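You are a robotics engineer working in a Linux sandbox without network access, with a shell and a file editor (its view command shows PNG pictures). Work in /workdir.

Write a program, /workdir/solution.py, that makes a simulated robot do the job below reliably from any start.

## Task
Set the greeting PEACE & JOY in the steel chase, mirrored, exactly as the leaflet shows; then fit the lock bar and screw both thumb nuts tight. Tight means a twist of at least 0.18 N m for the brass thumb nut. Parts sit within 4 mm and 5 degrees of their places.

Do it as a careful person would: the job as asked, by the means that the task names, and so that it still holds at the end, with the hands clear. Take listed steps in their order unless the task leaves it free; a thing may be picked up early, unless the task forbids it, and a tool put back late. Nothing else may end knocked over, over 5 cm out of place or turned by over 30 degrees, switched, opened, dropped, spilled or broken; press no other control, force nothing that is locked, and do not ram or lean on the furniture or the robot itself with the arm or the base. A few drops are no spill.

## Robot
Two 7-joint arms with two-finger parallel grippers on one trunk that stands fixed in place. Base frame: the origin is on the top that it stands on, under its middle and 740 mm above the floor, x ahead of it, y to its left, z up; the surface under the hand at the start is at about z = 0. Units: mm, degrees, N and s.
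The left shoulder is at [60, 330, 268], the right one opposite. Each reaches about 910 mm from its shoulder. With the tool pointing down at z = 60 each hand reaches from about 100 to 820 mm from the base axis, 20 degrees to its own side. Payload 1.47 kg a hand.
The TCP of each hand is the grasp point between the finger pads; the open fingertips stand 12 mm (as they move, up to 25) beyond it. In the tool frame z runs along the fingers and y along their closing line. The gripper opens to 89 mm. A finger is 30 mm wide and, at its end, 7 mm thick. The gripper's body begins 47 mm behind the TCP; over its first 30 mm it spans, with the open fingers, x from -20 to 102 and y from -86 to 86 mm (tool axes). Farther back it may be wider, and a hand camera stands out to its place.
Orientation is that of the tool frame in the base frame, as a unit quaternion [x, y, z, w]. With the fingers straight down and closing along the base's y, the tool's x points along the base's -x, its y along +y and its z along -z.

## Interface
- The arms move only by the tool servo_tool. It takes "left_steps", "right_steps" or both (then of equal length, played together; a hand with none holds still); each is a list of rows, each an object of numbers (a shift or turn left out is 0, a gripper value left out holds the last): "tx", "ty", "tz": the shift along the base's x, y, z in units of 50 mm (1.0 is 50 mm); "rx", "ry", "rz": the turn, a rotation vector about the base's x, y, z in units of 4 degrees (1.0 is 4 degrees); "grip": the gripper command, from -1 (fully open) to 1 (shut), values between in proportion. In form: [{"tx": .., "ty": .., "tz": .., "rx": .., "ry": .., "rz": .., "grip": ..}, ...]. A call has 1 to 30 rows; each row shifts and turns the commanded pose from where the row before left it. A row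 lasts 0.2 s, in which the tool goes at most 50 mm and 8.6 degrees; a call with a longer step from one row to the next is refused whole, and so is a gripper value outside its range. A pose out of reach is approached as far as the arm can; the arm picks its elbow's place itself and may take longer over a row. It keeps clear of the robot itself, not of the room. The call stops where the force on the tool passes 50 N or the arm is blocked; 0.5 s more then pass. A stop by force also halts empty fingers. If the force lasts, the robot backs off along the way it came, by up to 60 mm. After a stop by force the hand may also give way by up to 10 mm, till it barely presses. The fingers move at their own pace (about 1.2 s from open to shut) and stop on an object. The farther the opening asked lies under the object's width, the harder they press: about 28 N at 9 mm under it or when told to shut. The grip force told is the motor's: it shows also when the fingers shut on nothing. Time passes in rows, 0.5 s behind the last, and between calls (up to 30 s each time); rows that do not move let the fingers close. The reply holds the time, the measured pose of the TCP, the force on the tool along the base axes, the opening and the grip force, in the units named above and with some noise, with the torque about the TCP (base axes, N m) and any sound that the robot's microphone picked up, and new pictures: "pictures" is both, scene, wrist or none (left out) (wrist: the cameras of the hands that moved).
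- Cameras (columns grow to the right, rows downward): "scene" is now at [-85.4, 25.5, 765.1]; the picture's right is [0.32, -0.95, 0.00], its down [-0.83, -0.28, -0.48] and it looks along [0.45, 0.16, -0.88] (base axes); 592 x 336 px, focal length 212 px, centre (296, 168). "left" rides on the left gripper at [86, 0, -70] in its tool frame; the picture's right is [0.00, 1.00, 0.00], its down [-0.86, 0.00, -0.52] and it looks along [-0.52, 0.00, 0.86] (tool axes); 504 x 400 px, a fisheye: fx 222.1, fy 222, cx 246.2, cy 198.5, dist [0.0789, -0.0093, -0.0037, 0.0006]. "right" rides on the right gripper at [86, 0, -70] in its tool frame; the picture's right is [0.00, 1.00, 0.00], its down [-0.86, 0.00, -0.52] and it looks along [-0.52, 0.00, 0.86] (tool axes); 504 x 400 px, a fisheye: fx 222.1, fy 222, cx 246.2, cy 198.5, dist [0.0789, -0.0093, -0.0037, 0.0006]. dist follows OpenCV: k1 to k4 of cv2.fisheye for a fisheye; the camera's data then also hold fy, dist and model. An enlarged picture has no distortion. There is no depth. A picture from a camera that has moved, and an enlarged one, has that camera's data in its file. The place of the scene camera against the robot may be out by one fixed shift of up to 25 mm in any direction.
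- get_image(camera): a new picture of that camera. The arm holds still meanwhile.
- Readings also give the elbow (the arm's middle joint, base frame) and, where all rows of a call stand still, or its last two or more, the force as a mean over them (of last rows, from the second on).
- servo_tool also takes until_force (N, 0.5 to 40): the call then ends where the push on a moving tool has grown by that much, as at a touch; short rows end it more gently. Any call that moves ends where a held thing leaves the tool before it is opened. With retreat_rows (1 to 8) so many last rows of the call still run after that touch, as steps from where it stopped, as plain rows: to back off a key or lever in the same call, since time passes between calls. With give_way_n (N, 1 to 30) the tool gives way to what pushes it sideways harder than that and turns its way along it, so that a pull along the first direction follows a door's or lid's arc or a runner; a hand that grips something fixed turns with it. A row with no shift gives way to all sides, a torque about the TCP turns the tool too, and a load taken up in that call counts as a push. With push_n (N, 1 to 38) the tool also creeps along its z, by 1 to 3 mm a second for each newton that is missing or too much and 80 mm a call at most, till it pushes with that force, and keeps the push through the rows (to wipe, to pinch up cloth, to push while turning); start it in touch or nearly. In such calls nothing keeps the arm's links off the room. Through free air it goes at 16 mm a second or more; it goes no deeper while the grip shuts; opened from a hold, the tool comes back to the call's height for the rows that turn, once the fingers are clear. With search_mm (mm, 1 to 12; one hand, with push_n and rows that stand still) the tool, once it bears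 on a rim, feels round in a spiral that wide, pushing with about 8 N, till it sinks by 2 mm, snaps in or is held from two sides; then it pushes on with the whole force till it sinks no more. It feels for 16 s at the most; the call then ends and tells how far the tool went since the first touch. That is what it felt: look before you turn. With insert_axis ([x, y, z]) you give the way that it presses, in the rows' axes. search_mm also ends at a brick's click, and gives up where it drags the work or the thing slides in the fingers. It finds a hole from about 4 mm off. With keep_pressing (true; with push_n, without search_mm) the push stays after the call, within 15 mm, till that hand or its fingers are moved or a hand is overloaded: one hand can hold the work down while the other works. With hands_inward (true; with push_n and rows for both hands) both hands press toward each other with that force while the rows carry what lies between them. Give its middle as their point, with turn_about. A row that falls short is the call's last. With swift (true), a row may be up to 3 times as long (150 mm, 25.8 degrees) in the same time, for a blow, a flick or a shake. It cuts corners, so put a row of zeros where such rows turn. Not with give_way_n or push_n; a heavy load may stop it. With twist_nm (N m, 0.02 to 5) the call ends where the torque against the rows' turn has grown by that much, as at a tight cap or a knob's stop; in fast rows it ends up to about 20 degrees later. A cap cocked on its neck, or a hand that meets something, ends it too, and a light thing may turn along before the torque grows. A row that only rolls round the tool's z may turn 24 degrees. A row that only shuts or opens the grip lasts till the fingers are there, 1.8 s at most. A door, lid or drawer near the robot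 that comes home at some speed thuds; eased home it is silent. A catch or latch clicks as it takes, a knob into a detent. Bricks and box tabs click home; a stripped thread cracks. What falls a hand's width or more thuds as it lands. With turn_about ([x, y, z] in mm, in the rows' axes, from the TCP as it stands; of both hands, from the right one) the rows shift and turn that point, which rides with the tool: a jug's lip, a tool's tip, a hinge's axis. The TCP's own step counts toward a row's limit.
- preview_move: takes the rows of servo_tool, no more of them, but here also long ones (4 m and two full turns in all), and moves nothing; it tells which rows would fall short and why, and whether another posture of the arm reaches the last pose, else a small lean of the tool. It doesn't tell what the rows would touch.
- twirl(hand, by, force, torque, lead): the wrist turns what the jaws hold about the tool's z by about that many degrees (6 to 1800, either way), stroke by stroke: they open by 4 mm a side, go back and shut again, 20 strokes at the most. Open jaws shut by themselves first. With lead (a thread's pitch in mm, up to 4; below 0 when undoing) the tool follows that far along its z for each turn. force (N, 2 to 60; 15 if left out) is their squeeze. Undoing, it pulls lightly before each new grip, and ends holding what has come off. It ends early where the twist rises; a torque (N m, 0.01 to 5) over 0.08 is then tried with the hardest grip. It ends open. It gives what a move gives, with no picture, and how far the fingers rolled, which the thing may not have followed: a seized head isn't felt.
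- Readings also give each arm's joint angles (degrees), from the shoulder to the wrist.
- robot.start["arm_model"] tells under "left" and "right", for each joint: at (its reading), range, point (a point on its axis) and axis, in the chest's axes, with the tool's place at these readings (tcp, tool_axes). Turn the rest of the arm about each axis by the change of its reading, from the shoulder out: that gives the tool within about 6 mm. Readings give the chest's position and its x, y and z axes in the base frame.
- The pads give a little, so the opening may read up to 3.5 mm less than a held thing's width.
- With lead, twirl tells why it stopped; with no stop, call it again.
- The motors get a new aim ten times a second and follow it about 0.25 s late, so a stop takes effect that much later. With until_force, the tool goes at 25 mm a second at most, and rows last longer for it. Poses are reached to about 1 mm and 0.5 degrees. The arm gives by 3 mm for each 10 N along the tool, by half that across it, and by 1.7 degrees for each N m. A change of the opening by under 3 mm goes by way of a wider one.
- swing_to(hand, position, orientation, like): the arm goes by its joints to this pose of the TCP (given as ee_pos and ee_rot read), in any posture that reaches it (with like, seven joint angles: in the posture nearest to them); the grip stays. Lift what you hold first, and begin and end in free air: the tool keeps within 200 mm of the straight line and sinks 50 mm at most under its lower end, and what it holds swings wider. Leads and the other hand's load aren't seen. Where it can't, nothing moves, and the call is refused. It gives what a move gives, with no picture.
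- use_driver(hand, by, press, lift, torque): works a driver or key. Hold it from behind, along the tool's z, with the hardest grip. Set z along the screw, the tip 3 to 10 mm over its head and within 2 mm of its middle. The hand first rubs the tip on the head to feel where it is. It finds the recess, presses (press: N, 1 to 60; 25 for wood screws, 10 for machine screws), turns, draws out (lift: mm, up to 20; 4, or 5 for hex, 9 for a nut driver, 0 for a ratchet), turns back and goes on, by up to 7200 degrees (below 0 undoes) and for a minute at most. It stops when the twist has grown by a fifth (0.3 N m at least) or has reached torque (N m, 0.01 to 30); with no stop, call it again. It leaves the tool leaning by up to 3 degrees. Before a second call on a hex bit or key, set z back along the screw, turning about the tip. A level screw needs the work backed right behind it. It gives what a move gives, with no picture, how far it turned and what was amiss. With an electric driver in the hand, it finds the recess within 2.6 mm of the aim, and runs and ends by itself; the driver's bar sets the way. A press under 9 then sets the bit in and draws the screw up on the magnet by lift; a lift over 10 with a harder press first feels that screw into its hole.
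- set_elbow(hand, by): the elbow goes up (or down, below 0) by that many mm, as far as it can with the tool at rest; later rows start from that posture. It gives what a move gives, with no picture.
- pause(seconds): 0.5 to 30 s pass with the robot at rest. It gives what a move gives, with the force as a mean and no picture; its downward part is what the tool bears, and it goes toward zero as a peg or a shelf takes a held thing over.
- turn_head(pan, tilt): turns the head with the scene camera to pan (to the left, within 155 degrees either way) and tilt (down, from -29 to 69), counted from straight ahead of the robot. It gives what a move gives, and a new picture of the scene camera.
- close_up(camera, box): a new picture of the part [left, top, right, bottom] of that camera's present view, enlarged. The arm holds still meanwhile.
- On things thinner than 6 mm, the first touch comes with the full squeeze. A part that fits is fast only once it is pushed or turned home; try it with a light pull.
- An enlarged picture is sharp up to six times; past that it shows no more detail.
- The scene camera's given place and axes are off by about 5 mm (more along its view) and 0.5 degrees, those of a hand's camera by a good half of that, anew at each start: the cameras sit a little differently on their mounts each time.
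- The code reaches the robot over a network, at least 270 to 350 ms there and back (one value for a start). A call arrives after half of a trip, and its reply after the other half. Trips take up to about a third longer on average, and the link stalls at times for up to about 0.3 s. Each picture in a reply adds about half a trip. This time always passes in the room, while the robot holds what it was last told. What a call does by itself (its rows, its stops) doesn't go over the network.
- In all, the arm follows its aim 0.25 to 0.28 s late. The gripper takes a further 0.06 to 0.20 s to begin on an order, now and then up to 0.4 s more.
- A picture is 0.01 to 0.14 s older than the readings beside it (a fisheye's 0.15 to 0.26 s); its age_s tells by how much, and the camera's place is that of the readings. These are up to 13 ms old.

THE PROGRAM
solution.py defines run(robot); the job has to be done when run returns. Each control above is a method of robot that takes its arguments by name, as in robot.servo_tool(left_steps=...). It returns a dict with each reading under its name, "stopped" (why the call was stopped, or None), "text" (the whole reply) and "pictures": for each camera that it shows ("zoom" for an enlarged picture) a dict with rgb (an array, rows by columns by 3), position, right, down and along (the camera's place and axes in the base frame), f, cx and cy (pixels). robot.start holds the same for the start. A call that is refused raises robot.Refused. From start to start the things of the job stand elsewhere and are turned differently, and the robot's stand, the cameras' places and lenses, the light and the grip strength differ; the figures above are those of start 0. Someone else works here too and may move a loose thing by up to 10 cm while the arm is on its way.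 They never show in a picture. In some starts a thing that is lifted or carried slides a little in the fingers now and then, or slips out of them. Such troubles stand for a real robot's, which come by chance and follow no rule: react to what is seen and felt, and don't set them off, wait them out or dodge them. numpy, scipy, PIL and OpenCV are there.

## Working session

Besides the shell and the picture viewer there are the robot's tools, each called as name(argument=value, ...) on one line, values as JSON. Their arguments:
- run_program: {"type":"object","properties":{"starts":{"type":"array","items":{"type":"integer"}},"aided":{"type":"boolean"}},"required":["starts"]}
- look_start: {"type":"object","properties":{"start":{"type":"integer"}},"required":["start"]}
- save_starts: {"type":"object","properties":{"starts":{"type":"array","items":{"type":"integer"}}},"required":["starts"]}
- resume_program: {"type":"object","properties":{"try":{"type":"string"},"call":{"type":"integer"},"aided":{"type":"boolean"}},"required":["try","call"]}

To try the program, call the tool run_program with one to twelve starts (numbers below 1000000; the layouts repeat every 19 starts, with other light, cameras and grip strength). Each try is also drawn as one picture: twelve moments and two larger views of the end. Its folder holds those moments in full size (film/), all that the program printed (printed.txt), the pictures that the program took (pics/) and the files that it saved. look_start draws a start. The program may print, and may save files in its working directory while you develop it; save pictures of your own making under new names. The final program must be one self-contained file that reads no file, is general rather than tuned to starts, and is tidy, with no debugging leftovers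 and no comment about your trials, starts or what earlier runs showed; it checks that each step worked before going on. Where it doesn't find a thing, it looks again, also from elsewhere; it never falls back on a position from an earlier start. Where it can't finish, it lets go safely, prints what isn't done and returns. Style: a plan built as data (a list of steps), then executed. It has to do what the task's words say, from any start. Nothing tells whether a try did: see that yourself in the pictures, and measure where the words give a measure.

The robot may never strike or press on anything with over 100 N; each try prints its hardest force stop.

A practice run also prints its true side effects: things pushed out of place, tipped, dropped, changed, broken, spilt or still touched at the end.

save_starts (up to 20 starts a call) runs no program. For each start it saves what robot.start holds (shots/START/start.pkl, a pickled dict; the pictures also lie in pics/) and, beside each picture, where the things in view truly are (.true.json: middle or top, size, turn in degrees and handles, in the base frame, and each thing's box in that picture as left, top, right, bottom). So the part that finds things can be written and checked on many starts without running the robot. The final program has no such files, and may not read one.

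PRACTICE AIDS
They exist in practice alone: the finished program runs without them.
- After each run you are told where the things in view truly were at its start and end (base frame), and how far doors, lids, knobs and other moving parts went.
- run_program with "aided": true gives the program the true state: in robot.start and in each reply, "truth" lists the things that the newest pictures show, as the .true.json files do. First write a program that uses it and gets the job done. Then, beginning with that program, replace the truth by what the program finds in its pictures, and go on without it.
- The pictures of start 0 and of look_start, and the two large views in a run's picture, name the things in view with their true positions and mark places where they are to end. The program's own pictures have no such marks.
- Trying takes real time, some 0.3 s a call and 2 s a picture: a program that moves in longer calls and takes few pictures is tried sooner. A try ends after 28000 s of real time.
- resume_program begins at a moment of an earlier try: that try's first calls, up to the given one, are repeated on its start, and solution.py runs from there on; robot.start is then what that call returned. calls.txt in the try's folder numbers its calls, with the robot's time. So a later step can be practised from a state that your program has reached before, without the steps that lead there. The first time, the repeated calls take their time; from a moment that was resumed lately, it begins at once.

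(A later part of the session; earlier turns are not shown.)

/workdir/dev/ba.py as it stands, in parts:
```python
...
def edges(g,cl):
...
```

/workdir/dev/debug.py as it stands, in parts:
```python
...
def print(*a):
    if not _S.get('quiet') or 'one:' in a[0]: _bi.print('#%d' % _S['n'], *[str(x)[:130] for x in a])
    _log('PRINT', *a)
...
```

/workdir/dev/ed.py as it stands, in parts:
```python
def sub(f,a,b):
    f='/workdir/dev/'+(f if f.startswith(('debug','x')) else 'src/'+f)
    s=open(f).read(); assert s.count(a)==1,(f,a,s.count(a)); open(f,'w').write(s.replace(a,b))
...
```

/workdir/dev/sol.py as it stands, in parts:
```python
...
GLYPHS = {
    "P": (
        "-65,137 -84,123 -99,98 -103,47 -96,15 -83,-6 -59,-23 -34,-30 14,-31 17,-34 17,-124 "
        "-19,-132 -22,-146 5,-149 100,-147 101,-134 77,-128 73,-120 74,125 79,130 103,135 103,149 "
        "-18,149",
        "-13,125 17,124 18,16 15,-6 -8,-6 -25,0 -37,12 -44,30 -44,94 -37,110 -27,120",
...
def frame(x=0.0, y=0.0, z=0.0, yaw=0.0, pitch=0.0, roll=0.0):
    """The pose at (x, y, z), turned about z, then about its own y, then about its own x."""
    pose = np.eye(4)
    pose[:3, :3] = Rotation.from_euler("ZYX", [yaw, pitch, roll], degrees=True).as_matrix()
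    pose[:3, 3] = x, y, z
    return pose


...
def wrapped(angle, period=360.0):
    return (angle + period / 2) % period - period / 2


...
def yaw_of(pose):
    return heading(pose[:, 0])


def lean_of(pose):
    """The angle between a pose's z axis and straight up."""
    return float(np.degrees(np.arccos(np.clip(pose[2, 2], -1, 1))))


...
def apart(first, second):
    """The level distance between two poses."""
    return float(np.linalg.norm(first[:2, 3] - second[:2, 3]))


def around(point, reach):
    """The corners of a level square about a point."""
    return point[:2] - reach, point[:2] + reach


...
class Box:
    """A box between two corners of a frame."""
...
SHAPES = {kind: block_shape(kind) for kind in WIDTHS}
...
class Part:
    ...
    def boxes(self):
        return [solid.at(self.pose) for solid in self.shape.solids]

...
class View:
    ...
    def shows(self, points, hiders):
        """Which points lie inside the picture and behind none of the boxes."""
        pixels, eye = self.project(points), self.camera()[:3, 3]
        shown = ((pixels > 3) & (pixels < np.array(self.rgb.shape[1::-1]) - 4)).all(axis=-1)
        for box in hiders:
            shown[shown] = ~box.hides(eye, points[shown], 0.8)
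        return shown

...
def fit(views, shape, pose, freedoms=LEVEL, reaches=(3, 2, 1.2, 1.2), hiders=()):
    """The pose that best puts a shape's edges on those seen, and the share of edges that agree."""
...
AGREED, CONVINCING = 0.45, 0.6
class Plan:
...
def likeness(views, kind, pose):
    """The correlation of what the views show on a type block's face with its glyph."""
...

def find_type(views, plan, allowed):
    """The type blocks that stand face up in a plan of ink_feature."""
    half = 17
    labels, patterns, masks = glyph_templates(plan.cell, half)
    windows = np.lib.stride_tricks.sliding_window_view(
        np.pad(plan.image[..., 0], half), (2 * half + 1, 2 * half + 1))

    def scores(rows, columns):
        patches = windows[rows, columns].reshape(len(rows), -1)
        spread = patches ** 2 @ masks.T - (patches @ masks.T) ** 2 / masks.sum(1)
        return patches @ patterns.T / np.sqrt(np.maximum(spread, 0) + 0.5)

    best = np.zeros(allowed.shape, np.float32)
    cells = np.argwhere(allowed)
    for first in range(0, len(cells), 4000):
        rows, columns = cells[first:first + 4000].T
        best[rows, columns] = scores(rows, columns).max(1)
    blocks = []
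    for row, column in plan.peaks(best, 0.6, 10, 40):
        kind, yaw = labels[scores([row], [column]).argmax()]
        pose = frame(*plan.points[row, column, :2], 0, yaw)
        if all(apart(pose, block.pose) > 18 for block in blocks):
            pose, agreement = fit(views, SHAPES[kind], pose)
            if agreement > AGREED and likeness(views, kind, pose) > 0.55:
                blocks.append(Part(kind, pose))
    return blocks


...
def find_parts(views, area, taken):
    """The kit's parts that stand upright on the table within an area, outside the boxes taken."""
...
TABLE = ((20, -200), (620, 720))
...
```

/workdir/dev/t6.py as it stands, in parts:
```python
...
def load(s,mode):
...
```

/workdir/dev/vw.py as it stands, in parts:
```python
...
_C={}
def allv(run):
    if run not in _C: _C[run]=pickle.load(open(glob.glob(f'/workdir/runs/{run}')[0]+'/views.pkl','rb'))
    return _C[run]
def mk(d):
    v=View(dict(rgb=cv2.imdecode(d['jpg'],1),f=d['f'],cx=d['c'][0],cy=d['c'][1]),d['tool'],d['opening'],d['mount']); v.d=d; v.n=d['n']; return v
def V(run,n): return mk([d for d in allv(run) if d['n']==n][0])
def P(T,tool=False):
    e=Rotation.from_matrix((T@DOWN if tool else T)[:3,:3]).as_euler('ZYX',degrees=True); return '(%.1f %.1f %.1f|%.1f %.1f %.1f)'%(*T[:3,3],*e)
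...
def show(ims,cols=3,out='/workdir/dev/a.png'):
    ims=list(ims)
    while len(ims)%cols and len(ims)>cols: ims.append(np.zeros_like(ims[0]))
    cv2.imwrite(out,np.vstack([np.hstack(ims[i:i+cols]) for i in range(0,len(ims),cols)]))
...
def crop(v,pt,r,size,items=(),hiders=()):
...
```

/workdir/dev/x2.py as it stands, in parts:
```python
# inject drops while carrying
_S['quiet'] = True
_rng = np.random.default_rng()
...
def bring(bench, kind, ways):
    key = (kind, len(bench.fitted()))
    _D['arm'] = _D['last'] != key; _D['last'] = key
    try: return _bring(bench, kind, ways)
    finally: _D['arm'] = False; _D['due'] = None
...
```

```bash
cd /workdir/dev && cat > t17.py <<'E'
from vw import *
run='042_start61'
pt=np.array([183,-87,20.])
ims=[]
for d in allv(run):
    v=mk(d)
    if v.shows(pt[None],v.fingers)[0]:
        r=[]
        for k,yaw in (('star',-84),('tree',97),('tree',-84),('Y',-84)):
            p,a=fit([v],SHAPES[k],frame(183,-87,0,yaw)); r.append((k,yaw,round(a,2),round(likeness([v],k,p),2)))
        print(v.n,P(v.tool,True),r)
        ims.append(crop(v,pt,40,300))
show(ims,4)
E
python3 t17.py; cat src/47_fallen.py
```

```text
16 (299.4 19.8 229.8|-89.9 -0.2 -0.0) [('star', -84, 0.84, 0.83), ('tree', 97, 0.56, 0.8), ('tree', -84, 0.51, 0.68), ('Y', -84, 0.52, 0.28)]
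20 (190.7 -10.5 230.1|-179.0 0.0 -0.1) [('star', -84, 0.72, 0.83), ('tree', 97, 0.43, 0.6), ('tree', -84, 0.56, 0.54), ('Y', -84, 0.41, 0.27)]
64 (359.6 -77.8 134.7|140.1 -0.0 0.0) [('star', -84, 0.77, 0.9), ('tree', 97, 0.54, 0.6), ('tree', -84, 0.54, 0.46), ('Y', -84, 0.48, 0.28)]
73 (183.8 -86.4 133.9|-159.9 -0.0 -0.3) [('star', -84, 0.77, 0.79), ('tree', 97, 0.49, 0.77), ('tree', -84, 0.49, 0.65), ('Y', -84, 0.54, 0.22)]
78 (182.5 -86.7 135.5|119.7 -0.0 0.4) [('star', -84, 0.77, 0.85), ('tree', 97, 0.36, 0.8), ('tree', -84, 0.2, 0.72), ('Y', -84, 0.38, 0.34)]
83 (182.6 -87.3 136.0|40.0 -0.0 0.1) [('star', -84, 0.9, 0.82), ('tree', 97, 0.46, 0.75), ('tree', -84, 0.52, 0.74), ('Y', -84, 0.48, 0.25)]
95 (381.9 -57.8 229.7|-119.7 0.4 -0.0) [('star', -84, 0.76, 0.86), ('tree', 97, 0.62, 0.52), ('tree', -84, 0.55, 0.49), ('Y', -84, 0.46, 0.2)]
98 (219.3 -49.7 230.8|-90.2 0.0 0.3) [('star', -84, 0.75, 0.82), ('tree', 97, 0.46, 0.81), ('tree', -84, 0.45, 0.75), ('Y', -84, 0.48, 0.32)]
103 (200.5 89.2 230.3|100.0 -0.2 0.1) [('star', -84, 0.71, 0.79), ('tree', 97, 0.43, 0.8), ('tree', -84, 0.4, 0.74), ('Y', -84, 0.42, 0.3)]
139 (177.2 -93.9 136.0|119.8 -0.2 -0.1) [('star', -84, 0.79, 0.86), ('tree', 97, 0.47, 0.8), ('tree', -84, 0.3, 0.73), ('Y', -84, 0.43, 0.34)]
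144 (175.5 -95.1 135.6|39.9 0.0 0.1) [('star', -84, 0.91, 0.83), ('tree', 97, 0.53, 0.75), ('tree', -84, 0.51, 0.75), ('Y', -84, 0.47, 0.24)]
150 (176.1 -94.7 135.2|-39.9 0.2 0.0) [('star', -84, 0.87, 0.78), ('tree', 97, 0.45, 0.54), ('tree', -84, 0.49, 0.43), ('Y', -84, 0.49, 0.26)]


# ---------------------------------------------------------------------------------------------
# Vision: finding a fallen part, however it lies
# ---------------------------------------------------------------------------------------------

class Ground:
    """The heights of the known things round a point, on a grid of one millimetre."""

    def __init__(self, boxes, point, half=200):
        self.corner, sky = point[:2] - half, 1e5
        grid = np.dstack([*np.indices((2 * half, 2 * half)), np.zeros((2 * half, 2 * half))])
        tops = [box.crossing((*point[:2], sky), grid + (*self.corner, 0)) for box in boxes]
        heights = sky * (1 - np.min([np.ones(grid.shape[:2]), *tops], axis=0))
        self.heights = cv2.erode(heights.astype(np.float32), np.ones((4, 4), np.uint8))

    def gaps(self, shape, poses):
        """How far a shape in each of the poses would have to sink to lie on the ground."""
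        x, y, z = np.moveaxis(poses[:, :3, :3] @ hull(shape).T + poses[:, :3, 3:], 1, 0)
        rows, columns = (np.clip(value - low, 0, len(self.heights) - 1).astype(int)
                         for value, low in zip((x, y), self.corner))
        return (z - self.heights[rows, columns]).min(axis=1)


@lru_cache(maxsize=None)
def hull(shape):
    """Points all over a shape's surface."""
    if not shape.period:
        rings = ((8, 0), (13, 12), (13, 24), (4, 24))
        return np.float32([(*corner, z) for radius, z in rings for corner in circle(radius, 0, 12)])
    body = shape.solids[0]
    steps = [np.linspace(low, high, int((high - low) / 11) + 2)
             for low, high in zip(body.low, body.high)]
    points = np.array(list(product(*steps)))
    relief = shape.edges[shape.edges[:, 2] > body.high[2] + 1, :3][::8]
    return np.float32([*points[body.distance(points) > -0.1], *relief])


class Evidence:
    """A view prepared for judging many poses of a part at once."""

    def __init__(self, view, boxes, point):
        self.view, self.scale = view, view.scale(point)
        rows, columns = np.indices(view.rgb.shape[:2])[:, ::2, ::2]
        pixels = np.dstack([columns, rows])
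        rays = np.dstack([(pixels - view.centre) / view.focal, np.ones(rows.shape)])
        eye, sights = view.camera()[:3, 3], transform(view.camera(), rays)
        depth = np.min([box.crossing(eye, sights) for box in (*boxes, *view.fingers)], axis=0)
        self.depth = cv2.resize(np.float32(np.minimum(depth, 1e4)), view.rgb.shape[1::-1],
                                interpolation=cv2.INTER_NEAREST)
        self.edges = edge_feature(cv2.GaussianBlur(view.rgb, (0, 0), 0.8), view)
        self.warm = np.float32(cv2.blur(ink_feature(view.rgb, view)[..., 1], (3, 3)) > 0.1)

    @lru_cache(maxsize=3)
    def maps(self, blur):
        edges = cv2.GaussianBlur(self.edges, (0, 0), blur * self.scale) * blur * self.scale
        edges /= np.maximum(np.linalg.norm(edges, axis=2, keepdims=True), 0.9)
        return np.float32(np.dstack([edges, self.depth]))

    def votes(self, kind, poses, blur):
        """For each pose, how many points of the outline are borne out and how many should show."""
        shape = SHAPES[kind]
        edges = shape.plain().edges
        edges = np.float32(edges[::max(len(edges) // 60, 1) if shape.period else 3])
        points, tangents, *faces = np.split(edges[:, :12], 4, axis=1)
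        poses = np.float32(inverse(self.view.camera())) @ poses
        turns, places = poses[:, :3, :3], poses[:, :3, 3:]
        eyes = -(turns * places).sum(axis=1)
        shows, other_shows = (eyes @ face.T > (face * points).sum(axis=1) for face in faces)

        def sampled(image, where):
            x, y, z = np.moveaxis(turns @ np.float32(where).T + places, 1, 0)
            pixels = [np.float32(middle + self.view.focal * value / z)
                      for middle, value in zip(self.view.centre.tolist(), (x, y))]
            return cv2.remap(image, *pixels, cv2.INTER_NEAREST), x / z, y / z, z

        seen, x, y, z = sampled(self.maps(blur), points)
        warm = sampled(self.warm, shape.core + 0.8 * (points - shape.core))[0]
        across, down, ahead = np.moveaxis(turns @ tangents.T, 1, 0)
        across, down = across - x * ahead, down - y * ahead
        borne = seen[..., 0] * (across ** 2 - down ** 2) - seen[..., 1] * 2 * across * down
        borne /= across ** 2 + down ** 2 + 1e-6
        borne -= 0.5 * (warm if kind in ("spacer", "bar") else 1 - warm)
        outline = (shows != other_shows) & (z < seen[..., 2] + 2)
        return np.array([(borne * outline).sum(axis=1), outline.sum(axis=1)])


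def likely_poses(evidence, ground, kind, point):
    """Distinct poses in which a part could lie near a point, the best borne out first.

    Many are drawn at random; round after round the best of them are kept and scattered less.
    """
    shape, random = SHAPES[kind], np.random.default_rng()

    def scattered(poses, count, shift, tilt, yaw):
        poses = np.float32(poses)[random.integers(len(poses), size=count)]
        cores = poses[:, :3, :3] @ shape.core + poses[:, :3, 3]
        tilts = random.normal(size=(count, 3)) * (tilt, tilt, 0) * (random.random((count, 1)) < 0.7)
        yaws = random.normal(size=(count, 1)) * (0, 0, yaw)
        for turns in (tilts, yaws):
            turned = Rotation.from_rotvec(turns, degrees=True).as_matrix()
            poses[:, :3, :3] = turned @ poses[:, :3, :3]
        cores += shift * random.normal(size=(count, 3))
        poses[:, :3, 3] = cores - poses[:, :3, :3] @ shape.core
        poses[:, 2, 3] -= ground.gaps(shape, poses)
        return poses

    def best_distinct(batches, blur, most):
        votes = np.hstack([sum(view.votes(kind, batch, blur) for view in evidence)
                           for batch in batches])
        poses = np.vstack(batches)[np.argsort(-votes[0] / (votes[1] + 20))[:10000]]
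        axes = poses[:, :3, :3] * np.sqrt(shape.size)
        marks = np.c_[poses[:, :3, :3] @ shape.core + poses[:, :3, 3],
                      (axes @ axes.transpose(0, 2, 1)).reshape(-1, 9)]
        left, kept = np.ones(len(poses), bool), []
        while left.any() and len(kept) < most:
            kept.append(left.argmax())
            left &= np.linalg.norm(marks - marks[kept[-1]], axis=1) > 4
        return poses[kept]

    poses = [frame(*point) @ face @ frame(*-shape.core) for face in FACES_DOWN]
    for batches, scatter, blur, most in ((20, (22, 22, 180), 2.2, 500), (6, (3, 9, 9), 1.4, 120),
                                         (3, (1.5, 5, 5), 0.8, 30), (1, (0.8, 2.5, 2.5), 0.6, 8)):
        drawn = [scattered(poses, 20000, *scatter) for _ in range(batches)]
        poses = best_distinct(drawn, blur, most)
    return np.float64(poses)


def find_fallen(views, kind, point, boxes):
    """The pose of a part that lies in any way on the table or on the boxes; None if not seen."""
    shape, ground = SHAPES[kind], Ground(boxes, point)
    evidence = [Evidence(view, boxes, point) for view in views]
    outline = shape.plain() if kind in GLYPHS else shape

    def resting(guesses):
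        fits = (fit(views, outline, guess, FREE, hiders=boxes) for guess in guesses)
        return [(pose, agreement) for pose, agreement in fits
                if agreement > AGREED and abs(ground.gaps(shape, pose[None])[0]) < 5]

    fits = resting(likely_poses(evidence, ground, kind, point))
    pose, agreement = max(fits, key=lambda found: found[1], default=(None, 0.0))
    if agreement < CONVINCING:
        return None
    if kind in GLYPHS:
        sides = shape.solids[0].high - shape.solids[0].low
        fits = resting(pose @ shape.turned(turn) for turn in SQUARE_TURNS
                       if np.allclose(abs(turn[:3, :3]) @ sides, sides, atol=5.5))
        pose, _ = max(fits, key=lambda found: inking(views, kind, found[0], boxes) + 200 * found[1],
                      default=(None, 0.0))
    return pose
```

View /workdir/dev/a.png

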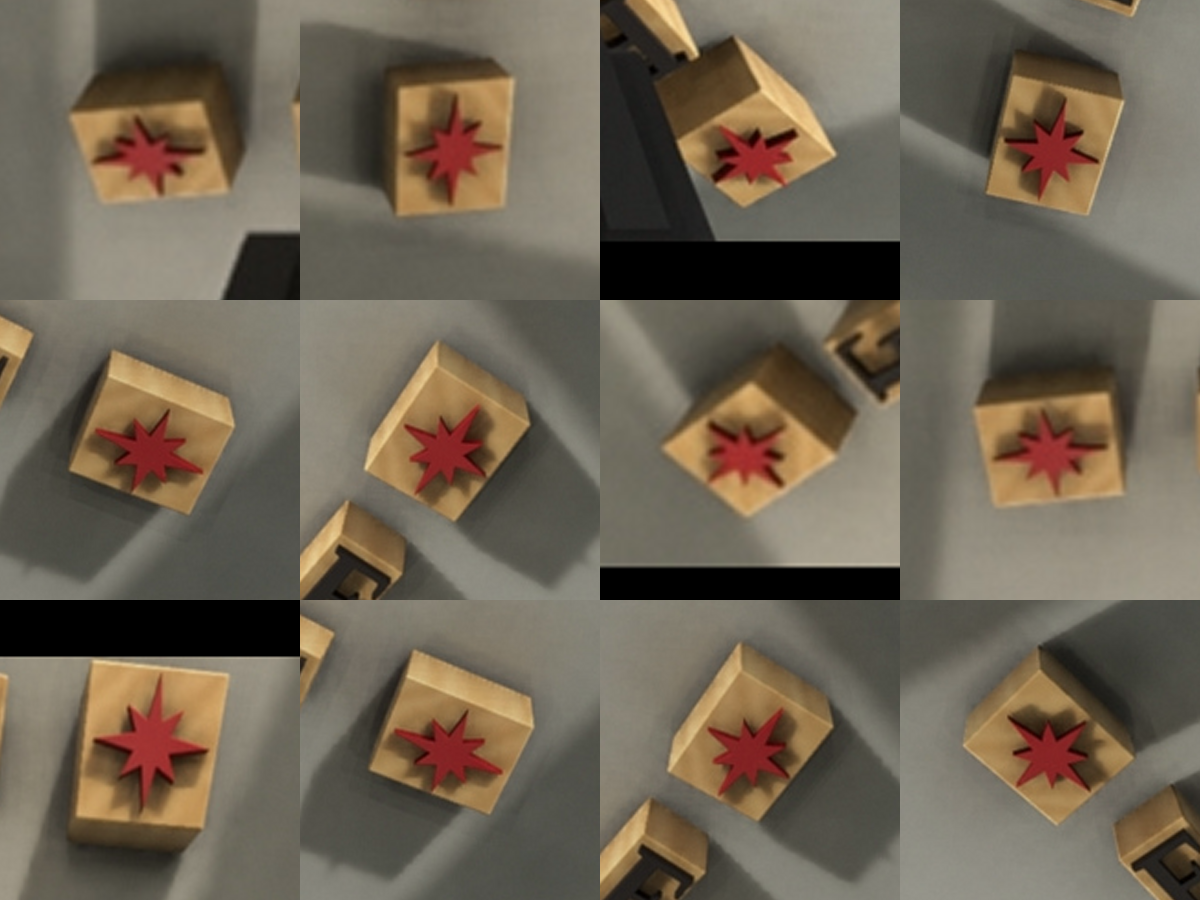

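```bash
cd /workdir/dev && python3 - <<'E'
from ed import sub
sub('45_search.py','''def find_type(views, plan, allowed):
''','''def read_block(views, point, labels):
    """The block at a point by the best fit of its likeliest labels; None if none of them fits.

    Its own shadow can make a glyph's shades like another's, but not its edges.
    """
    guesses, readings = [], {}
    for kind, yaw in labels:
        turns = (wrapped(yaw - other, SHAPES[kind].period) for like, other in guesses if like == kind)
        if len(guesses) < 4 and all(abs(turn) > 30 for turn in turns):
            guesses.append((kind, yaw))
    for kind, yaw in guesses:
        pose, agreement = fit(views, SHAPES[kind], frame(*point[:2], 0, yaw))
        alike = likeness(views, kind, pose)
        if agreement > AGREED and alike > 0.55:
            readings[Part(kind, pose)] = agreement + alike
    return max(readings, key=readings.get, default=None)


def find_type(views, plan, allowed):
''')
sub('45_search.py','''        kind, yaw = labels[scores([row], [column]).argmax()]
        pose = frame(*plan.points[row, column, :2], 0, yaw)
        if all(apart(pose, block.pose) > 18 for block in blocks):
            pose, agreement = fit(views, SHAPES[kind], pose)
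            if agreement > AGREED and likeness(views, kind, pose) > 0.55:
                blocks.append(Part(kind, pose))
    return blocks
''','''        point = plan.points[row, column]
        if all(apart(frame(*point), block.pose) > 18 for block in blocks):
            ranks = np.argsort(-scores([row], [column])[0])
            blocks += filter(None, [read_block(views, point, [labels[rank] for rank in ranks])])
    return blocks
''')
E
./build.sh -n; grep -n "def apart" -A4 sol.py; grep -n "def wrapped" -A4 sol.py; cat surv.py lay.py | head -80; ls -d ../runs/*/views.pkl | wc -l; nproc
```

```text
172:def apart(first, second):
173-    """The level distance between two poses."""
174-    return float(np.linalg.norm(first[:2, 3] - second[:2, 3]))
175-
176-
150:def wrapped(angle, period=360.0):
151-    return (angle + period / 2) % period - period / 2
152-
153-
154-def heading(vector):
from vw import *
import sys
for r in sorted(sum([glob.glob('/workdir/runs/'+p) for p in sys.argv[1:]],[])):
    run=r.split('/')[-1]; ds=allv(run); vs=[mk(d) for d in ds[:13] if d['f']<600]
    ch=[d['chase'] for d in ds if d['chase'] is not None][0]
    parts=find_parts(vs,TABLE,Part('chase',ch).boxes())
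    ag={}
    for p in parts:
        hid=[b for q in parts if q is not p for b in q.boxes()]+Part('chase',ch).boxes()
        k=p.kind if p.kind not in GLYPHS else 'type'
        ag.setdefault(k,[]).append(fit(vs,p.shape,p.pose,hiders=hid)[1])
    print(run,len(vs),len(parts),{k:(len(v),round(min(v),2)) for k,v in ag.items()},'like %.2f'%min(likeness(vs,p.kind,p.pose) for p in parts if p.kind in GLYPHS), 'bore',[round(float(bore_shade(vs,p)),2) for p in parts if p.kind=='nut'])
import json,pickle,numpy as np,cv2
ims=[]
for s in range(20):
    th={}
    for c in ['scene','left','right']:
        for t in json.load(open(f'shots/{s}/pics/000_{c}.true.json'))['things']:
            th[(t['name'],tuple(t['centre']))]=t
    d=pickle.load(open(f'shots/{s}/start.pkl','rb'))
    ch=[t for t in th.values() if 'chase' in t['name']]
    P=np.array([t['centre'] for t in th.values()])
    print(s,len(th),[(c['centre'],c['yaw'],c['size']) for c in ch],P.min(0),P.max(0),d['left_ee_pos'],d['right_ee_pos'],d['head pan, tilt'],d['chest position'])
    print('   ',[(t['name'].replace('letter ','').replace(' type',''),t['size'][0],t['yaw']) for t in sorted(th.values(),key=lambda t:t['name'])])
    im=np.full((400,500,3),255,np.uint8)
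    def px(p): return (int(250-p[1]/3),int(330-p[0]/3))
    for t in th.values():
        a=np.radians(t['yaw']);u=np.array([np.cos(a),np.sin(a)]);v=np.array([-u[1],u[0]])
        c=np.array(t['centre'][:2]);w,h=t['size'][:2]
        pts=[px(c+i*u*w/2+j*v*h/2) for i,j in[(-1,-1),(1,-1),(1,1),(-1,1)]]
        cv2.polylines(im,[np.array(pts)],True,(0,0,0))
    for y in(330,-330): cv2.circle(im,px((60,y)),20,(255,0,0))
    cv2.circle(im,px((0,0)),5,(255,0,0))
    for h in('left','right'): cv2.circle(im,px(d[h+'_ee_pos']),5,(0,0,255))
    cv2.putText(im,str(s),(10,30),0,1,(0,0,0))
    ims.append(im[60:380])
cv2.imwrite('dev/lay.png',np.vstack([np.hstack(ims[i*4:i*4+4]) for i in range(5)]))
ims=[cv2.imread(f'shots/{s}/pics/000_scene.png') for s in range(20)]
print([i.shape for i in ims])
ims=[cv2.resize(i,(592,336)) for i in ims]
cv2.imwrite('dev/sc.png',np.vstack([np.hstack(ims[i*3:i*3+3]) for i in range(3)]))
cv2.imwrite('dev/sc2.png',np.vstack([np.hstack(ims[i*3:i*3+3]) for i in range(3,6)]))
99
2
```

```bash
cd /workdir/dev && cat > t18.py <<'E'
from vw import *
import vw, sys, time
lays=pickle.load(open('lay.pkl','rb'))
rec=[]; _lk=sol.likeness; _ft=sol.fit; last={}
def ft(*a,**k):
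    r=_ft(*a,**k); last['a']=r[1]; return r
def lk(views,kind,pose):
    r=_lk(views,kind,pose); rec.append((kind,pose,last['a'],r)); return r
sol.fit=ft; sol.likeness=lk
out=[]
for r in sorted(glob.glob('/workdir/runs/*/views.pkl'))[int(sys.argv[1])::2]:
    run=r.split('/')[-2]; vw._C.clear()
    try:
        ds=allv(run); vs=[mk(d) for d in ds[:13] if d['f']<600 and d['chase'] is None]
        ch=[d['chase'] for d in ds if d['chase'] is not None][0]
    except Exception as e: continue
    if len(vs)<10: continue
    lay=lays[int(run.split('start')[1])%19]['loose']
    def right(k,p): return any(k==kk and apart(p,pp)<4 and abs(wrapped(yaw_of(p)-yaw_of(pp),SHAPES[k].period or 1))<6 for kk,pp in lay)
    rec.clear(); t=time.time(); parts=find_parts(vs,TABLE,Part('chase',ch).boxes()); t=time.time()-t
    good=[x for x in rec if right(*x[:2])]
    rival=[(min(g[2]+g[3]-x[2]-x[3] for g in good if apart(g[1],x[1])<12),x[0]) for x in rec if not right(*x[:2]) and any(apart(g[1],x[1])<12 for g in good)]
    other=[(round(x[2],2),round(x[3],2),x[0]) for x in rec if not any(apart(pp,x[1])<12 for kk,pp in lay if kk in GLYPHS)]
    print(run,len(parts),'wrong',[(p.kind,P(p.pose)) for p in parts if not right(p.kind,p.pose)],'true min %.2f %.2f'%(min(g[2] for g in good),min(g[3] for g in good)),'margin %.2f %s'%min(rival),'other',max(other,default=None),'t %.1f'%t,flush=True)
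E
export OMP_NUM_THREADS=1; (timeout 560 python3 t18.py 0 > /tmp/a0.txt 2>&1 &) ; timeout 560 python3 t18.py 1 > /tmp/a1.txt 2>&1; sleep 10; cat /tmp/a0.txt /tmp/a1.txt | sort | cut -c1-170
```

```text
007_start1 17 wrong [] true min 0.77 0.88 margin 0.29 C other (0.29, 0.49, 'tree') t 17.3
008_start1 17 wrong [] true min 0.77 0.89 margin 0.30 C other (0.29, 0.42, 'J') t 17.3
009_start1 17 wrong [] true min 0.61 0.83 margin 0.30 C other (0.31, 0.49, 'J') t 16.2
010_start0 17 wrong [] true min 0.77 0.78 margin 0.37 tree other (0.31, 0.49, 'P') t 15.3
010_start1 17 wrong [] true min 0.66 0.88 margin 0.35 C other (0.3, 0.48, 'tree') t 16.0
010_start4 17 wrong [] true min 0.83 0.90 margin 0.36 C other (0.41, 0.45, 'J') t 14.6
010_start5 17 wrong [] true min 0.68 0.79 margin 0.32 tree other (0.28, 0.67, 'J') t 16.5
011_start2 17 wrong [] true min 0.78 0.88 margin 0.48 C other (0.29, 0.53, 'P') t 16.3
011_start3 17 wrong [] true min 0.75 0.84 margin 0.42 C other (0.32, 0.57, 'tree') t 16.2
011_start6 17 wrong [] true min 0.53 0.86 margin 0.19 C other (0.35, 0.53, 'J') t 16.0
011_start7 17 wrong [] true min 0.66 0.83 margin 0.40 C other (0.28, 0.56, 'J') t 17.1
011_start8 17 wrong [] true min 0.77 0.83 margin 0.31 C other (0.39, 0.45, 'J') t 15.8
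011_start9 17 wrong [] true min 0.71 0.64 margin 0.36 tree other (0.31, 0.5, 'J') t 16.6
012_start10 17 wrong [] true min 0.84 0.88 margin 0.34 C other (0.29, 0.59, 'A') t 15.5
012_start11 17 wrong [] true min 0.78 0.84 margin 0.41 C other (0.3, 0.6, 'A') t 14.0
012_start12 17 wrong [] true min 0.76 0.87 margin 0.37 tree other (0.31, 0.48, 'tree') t 14.7
013_start13 17 wrong [] true min 0.90 0.81 margin 0.42 tree other (0.31, 0.46, 'tree') t 15.2
013_start14 17 wrong [] true min 0.77 0.87 margin 0.38 C other (0.33, 0.54, 'tree') t 13.9
013_start16 17 wrong [] true min 0.76 0.87 margin 0.39 J other (0.32, 0.62, 'J') t 15.5
013_start9 17 wrong [] true min 0.66 0.69 margin 0.42 tree other (0.34, 0.53, 'J') t 15.8
014_start15 16 wrong [] true min 0.69 0.86 margin 0.29 C other (0.34, 0.58, 'J') t 14.4
014_start16 17 wrong [] true min 0.81 0.85 margin 0.37 J other (0.32, 0.65, 'J') t 14.6
014_start17 17 wrong [] true min 0.72 0.87 margin 0.42 O other (0.35, 0.56, 'J') t 16.6
014_start18 17 wrong [] true min 0.75 0.85 margin 0.38 tree other (0.27, 0.42, 'J') t 15.5
014_start9 17 wrong [] true min 0.74 0.62 margin 0.36 C other (0.33, 0.52, 'J') t 15.9
016_start0 17 wrong [] true min 0.68 0.80 margin 0.40 C other (0.3, 0.56, 'star') t 15.3
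016_start13 17 wrong [] true min 0.74 0.77 margin 0.36 tree other (0.26, 0.62, 'A') t 15.1
016_start14 17 wrong [] true min 0.83 0.88 margin 0.39 C other (0.34, 0.52, 'J') t 14.8
016_start17 17 wrong [] true min 0.78 0.87 margin 0.34 C other (0.34, 0.57, 'J') t 16.8
016_start18 17 wrong [] true min 0.78 0.89 margin 0.35 tree other (0.28, 0.43, 'Y') t 15.8
016_start4 17 wrong [] true min 0.83 0.90 margin 0.37 C other (0.4, 0.42, 'J') t 16.2
020_start19 17 wrong [] true min 0.66 0.72 margin 0.28 tree other (0.29, 0.59, 'tree') t 16.6
020_start20 17 wrong [] true min 0.79 0.88 margin 0.33 C other (0.29, 0.51, 'J') t 17.0
020_start21 17 wrong [] true min 0.75 0.84 margin 0.28 C other (0.3, 0.57, 'J') t 16.0
020_start22 17 wrong [] true min 0.78 0.87 margin 0.40 C other (0.29, 0.57, 'tree') t 16.5
020_start24 17 wrong [] true min 0.69 0.87 margin 0.31 C other (0.28, 0.23, 'J') t 16.8
020_start25 17 wrong [] true min 0.76 0.86 margin 0.40 O other (0.34, 0.51, 'J') t 16.2
020_start26 17 wrong [] true min 0.83 0.77 margin 0.35 C other (0.32, 0.63, 'J') t 15.4
020_start27 17 wrong [] true min 0.68 0.80 margin 0.31 C other (0.38, 0.5, 'J') t 16.7
020_start29 17 wrong [] true min 0.77 0.85 margin 0.32 C other (0.35, 0.53, 'J') t 15.4
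020_start30 17 wrong [] true min 0.74 0.86 margin 0.38 C other (0.28, 0.61, 'A') t 15.6
020_start31 17 wrong [] true min 0.70 0.79 margin 0.34 C other (0.29, 0.6, 'tree') t 15.8
020_start36 17 wrong [] true min 0.56 0.80 margin 0.33 tree other (0.32, 0.68, 'J') t 15.1
024_start48 17 wrong [] true min 0.83 0.88 margin 0.39 C other (0.3, 0.48, 'tree') t 15.3
024_start50 17 wrong [] true min 0.76 0.91 margin 0.41 C other (0.32, 0.59, 'tree') t 16.7
024_start51 17 wrong [] true min 0.77 0.82 margin 0.37 tree other (0.32, 0.67, 'J') t 16.1
025_start60 17 wrong [] true min 0.67 0.85 margin 0.34 tree other (0.34, 0.63, 'J') t 16.9
025_start61 17 wrong [] true min 0.71 0.70 margin 0.31 tree other (0.42, 0.5, 'J') t 16.3
025_start62 17 wrong [] true min 0.85 0.87 margin 0.40 C other (0.28, 0.58, 'J') t 16.5
025_start63 17 wrong [] true min 0.60 0.83 margin 0.37 C other (0.37, 0.5, 'J') t 15.7
025_start64 17 wrong [] true min 0.80 0.83 margin 0.41 C other (0.28, 0.48, 'J') t 16.8
025_start65 17 wrong [] true min 0.70 0.86 margin 0.36 C other (0.39, 0.52, 'J') t 16.8
025_start66 17 wrong [] true min 0.73 0.88 margin 0.38 C other (0.3, 0.54, 'tree') t 16.9
025_start67 17 wrong [] true min 0.64 0.81 margin 0.30 C other (0.29, 0.57, 'tree') t 16.9
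027_start60 17 wrong [] true min 0.72 0.86 margin 0.39 C other (0.35, 0.51, 'J') t 16.4
027_start63 17 wrong [] true min 0.69 0.87 margin 0.39 tree other (0.35, 0.52, 'J') t 15.7
027_start67 17 wrong [] true min 0.71 0.84 margin 0.33 C other (0.27, 0.64, 'J') t 16.6
027_start68 17 wrong [] true min 0.78 0.85 margin 0.45 J other (0.29, 0.63, 'J') t 16.6
027_start69 17 wrong [] true min 0.69 0.81 margin 0.32 C other (0.29, 0.55, 'tree') t 17.1
027_start70 17 wrong [] true min 0.70 0.84 margin 0.37 C other (0.3, 0.61, 'J') t 16.1
027_start71 17 wrong [] true min 0.63 0.76 margin 0.32 tree other (0.3, 0.59, 'tree') t 15.4
027_start72 17 wrong [] true min 0.81 0.84 margin 0.42 tree other (0.35, 0.45, 'J') t 16.3
028_start63 17 wrong [] true min 0.73 0.85 margin 0.42 C other (0.37, 0.51, 'J') t 15.4
028_start69 17 wrong [] true min 0.75 0.83 margin 0.30 C other (0.32, 0.55, 'tree') t 15.5
028_start70 17 wrong [] true min 0.82 0.87 margin 0.42 C other (0.37, 0.56, 'J') t 14.6
028_start73 17 wrong [] true min 0.81 0.87 margin 0.40 C other (0.3, 0.6, 'A') t 15.6
028_start74 17 wrong [] true min 0.64 0.85 margin 0.32 C other (0.31, 0.5, 'J') t 16.7
028_start75 17 wrong [] true min 0.55 0.86 margin 0.35 tree other (0.32, 0.35, 'J') t 15.4
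035_start101 17 wrong [] true min 0.58 0.86 margin 0.40 tree other (0.31, 0.51, 'tree') t 16.9
```

```bash
cd /workdir/dev && cat > t19.py <<'E'
from vw import *
import vw, sys, time
n=0
for r in sorted(glob.glob('/workdir/runs/*/views.pkl'))[::-1][int(sys.argv[1])::2]:
    run=r.split('/')[-2]; vw._C.clear()
    try: ds=[d for d in allv(run) if 'fallen' in d]
    except Exception: continue
    for d in ds:
        f=d['fallen']; vs=[V(run,k) for k in f['ns']]; boxes=[Box(*b) for b in f['boxes']]
        parts=find_parts(vs,around(f['point'],60),boxes); n+=1
        print(run,f['ns'],f['kind'],f['result'] is not None and round(lean_of(f['result'])),[(p.kind,P(p.pose),round(fit(vs,p.shape,p.pose,hiders=boxes)[1],2)) for p in parts],flush=True)
E
export OMP_NUM_THREADS=1; (timeout 500 python3 t19.py 0 > /tmp/a0.txt 2>&1 &) ; timeout 500 python3 t19.py 1 > /tmp/a1.txt 2>&1; while pgrep -f t19.py >/dev/null; do sleep 3; done; cat /tmp/a0.txt /tmp/a1.txt | wc -l; cat /tmp/a0.txt /tmp/a1.txt | grep -v '\[\]$' | sort | cut -c1-170 | head -40
```

```text
107
013_start13 [105, 110, 115] nut 0 [('nut', '(377.7 237.0 0.0|0.0 0.0 0.0)', 0.79)]
013_start13 [119, 124, 129] nut 2 [('nut', '(427.6 240.6 0.0|0.0 0.0 0.0)', 0.83)]
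013_start14 [106, 111, 116] nut 7 [('nut', '(391.3 106.6 0.0|0.0 0.0 0.0)', 0.85)]
013_start14 [120, 126, 133] nut 1 [('nut', '(345.9 167.1 0.0|0.0 0.0 0.0)', 0.85)]
013_start16 [107, 113, 119] nut 5 [('nut', '(364.0 150.0 0.0|0.0 0.0 0.0)', 0.85)]
013_start16 [123, 128, 133] nut 2 [('nut', '(391.4 202.1 0.0|0.0 0.0 0.0)', 0.84)]
013_start9 [106, 111, 117] nut 1 [('nut', '(412.2 134.3 0.0|0.0 0.0 0.0)', 0.76)]
013_start9 [121, 126, 131] nut 1 [('nut', '(431.4 234.0 0.0|0.0 0.0 0.0)', 0.85)]
016_start14 [681, 686, 691] bar False [('bar', '(250.7 81.7 0.0|93.4 0.0 0.0)', 0.53)]
025_start61 [108, 113, 120] star 1 [('star', '(183.2 -87.1 0.0|96.4 0.0 0.0)', 0.86)]
025_start67 [346, 351, 356] spacer 2 [('spacer', '(416.0 368.2 0.0|132.9 0.0 0.0)', 0.55)]
028_start74 [804, 809, 815] nut False [('nut', '(399.2 197.9 0.0|0.0 0.0 0.0)', 0.45)]
028_start74 [965, 970, 975] nut False [('nut', '(387.8 133.5 0.0|0.0 0.0 0.0)', 0.48)]
042_start61 [139, 144, 150] Y 178 [('star', '(183.3 -87.3 0.0|96.4 0.0 0.0)', 0.85)]
```

```bash
cd /workdir/dev && awk 'length>100{print FILENAME": "FNR}' src/*.py; python3 - <<'E'
from ed import sub
sub('45_search.py','''        turns = (wrapped(yaw - other, SHAPES[kind].period) for like, other in guesses if like == kind)
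        if len(guesses) < 4 and all(abs(turn) > 30 for turn in turns):
            guesses.append((kind, yaw))
''','''        turns = [yaw - other_yaw for other, other_yaw in guesses if other == kind]
        if len(guesses) < 4 and all(abs(wrapped(turn, SHAPES[kind].period)) > 30 for turn in turns):
            guesses.append((kind, yaw))
''')
E
awk 'length>100{print FILENAME": "FNR}' src/*.py
sed "s/_D\['arm'\] = _D\['last'\] != key;/_D['arm'] = _D['last'] != key and _rng.random() < 0.3;/; s/^_S\['quiet'\] = True/_S['quiet'] = True; _S['cap']=2400; _S['secs']=4500/" x2.py > x13.py; diff x2.py x13.py; ./build.sh x13.py && echo ok
```

```text
src/45_search.py: 176
3c3
< _S['quiet'] = True
---
> _S['quiet'] = True; _S['cap']=2400; _S['secs']=4500
9c9
<     _D['arm'] = _D['last'] != key; _D['last'] = key
---
>     _D['arm'] = _D['last'] != key and _rng.random() < 0.3; _D['last'] = key
ok
```

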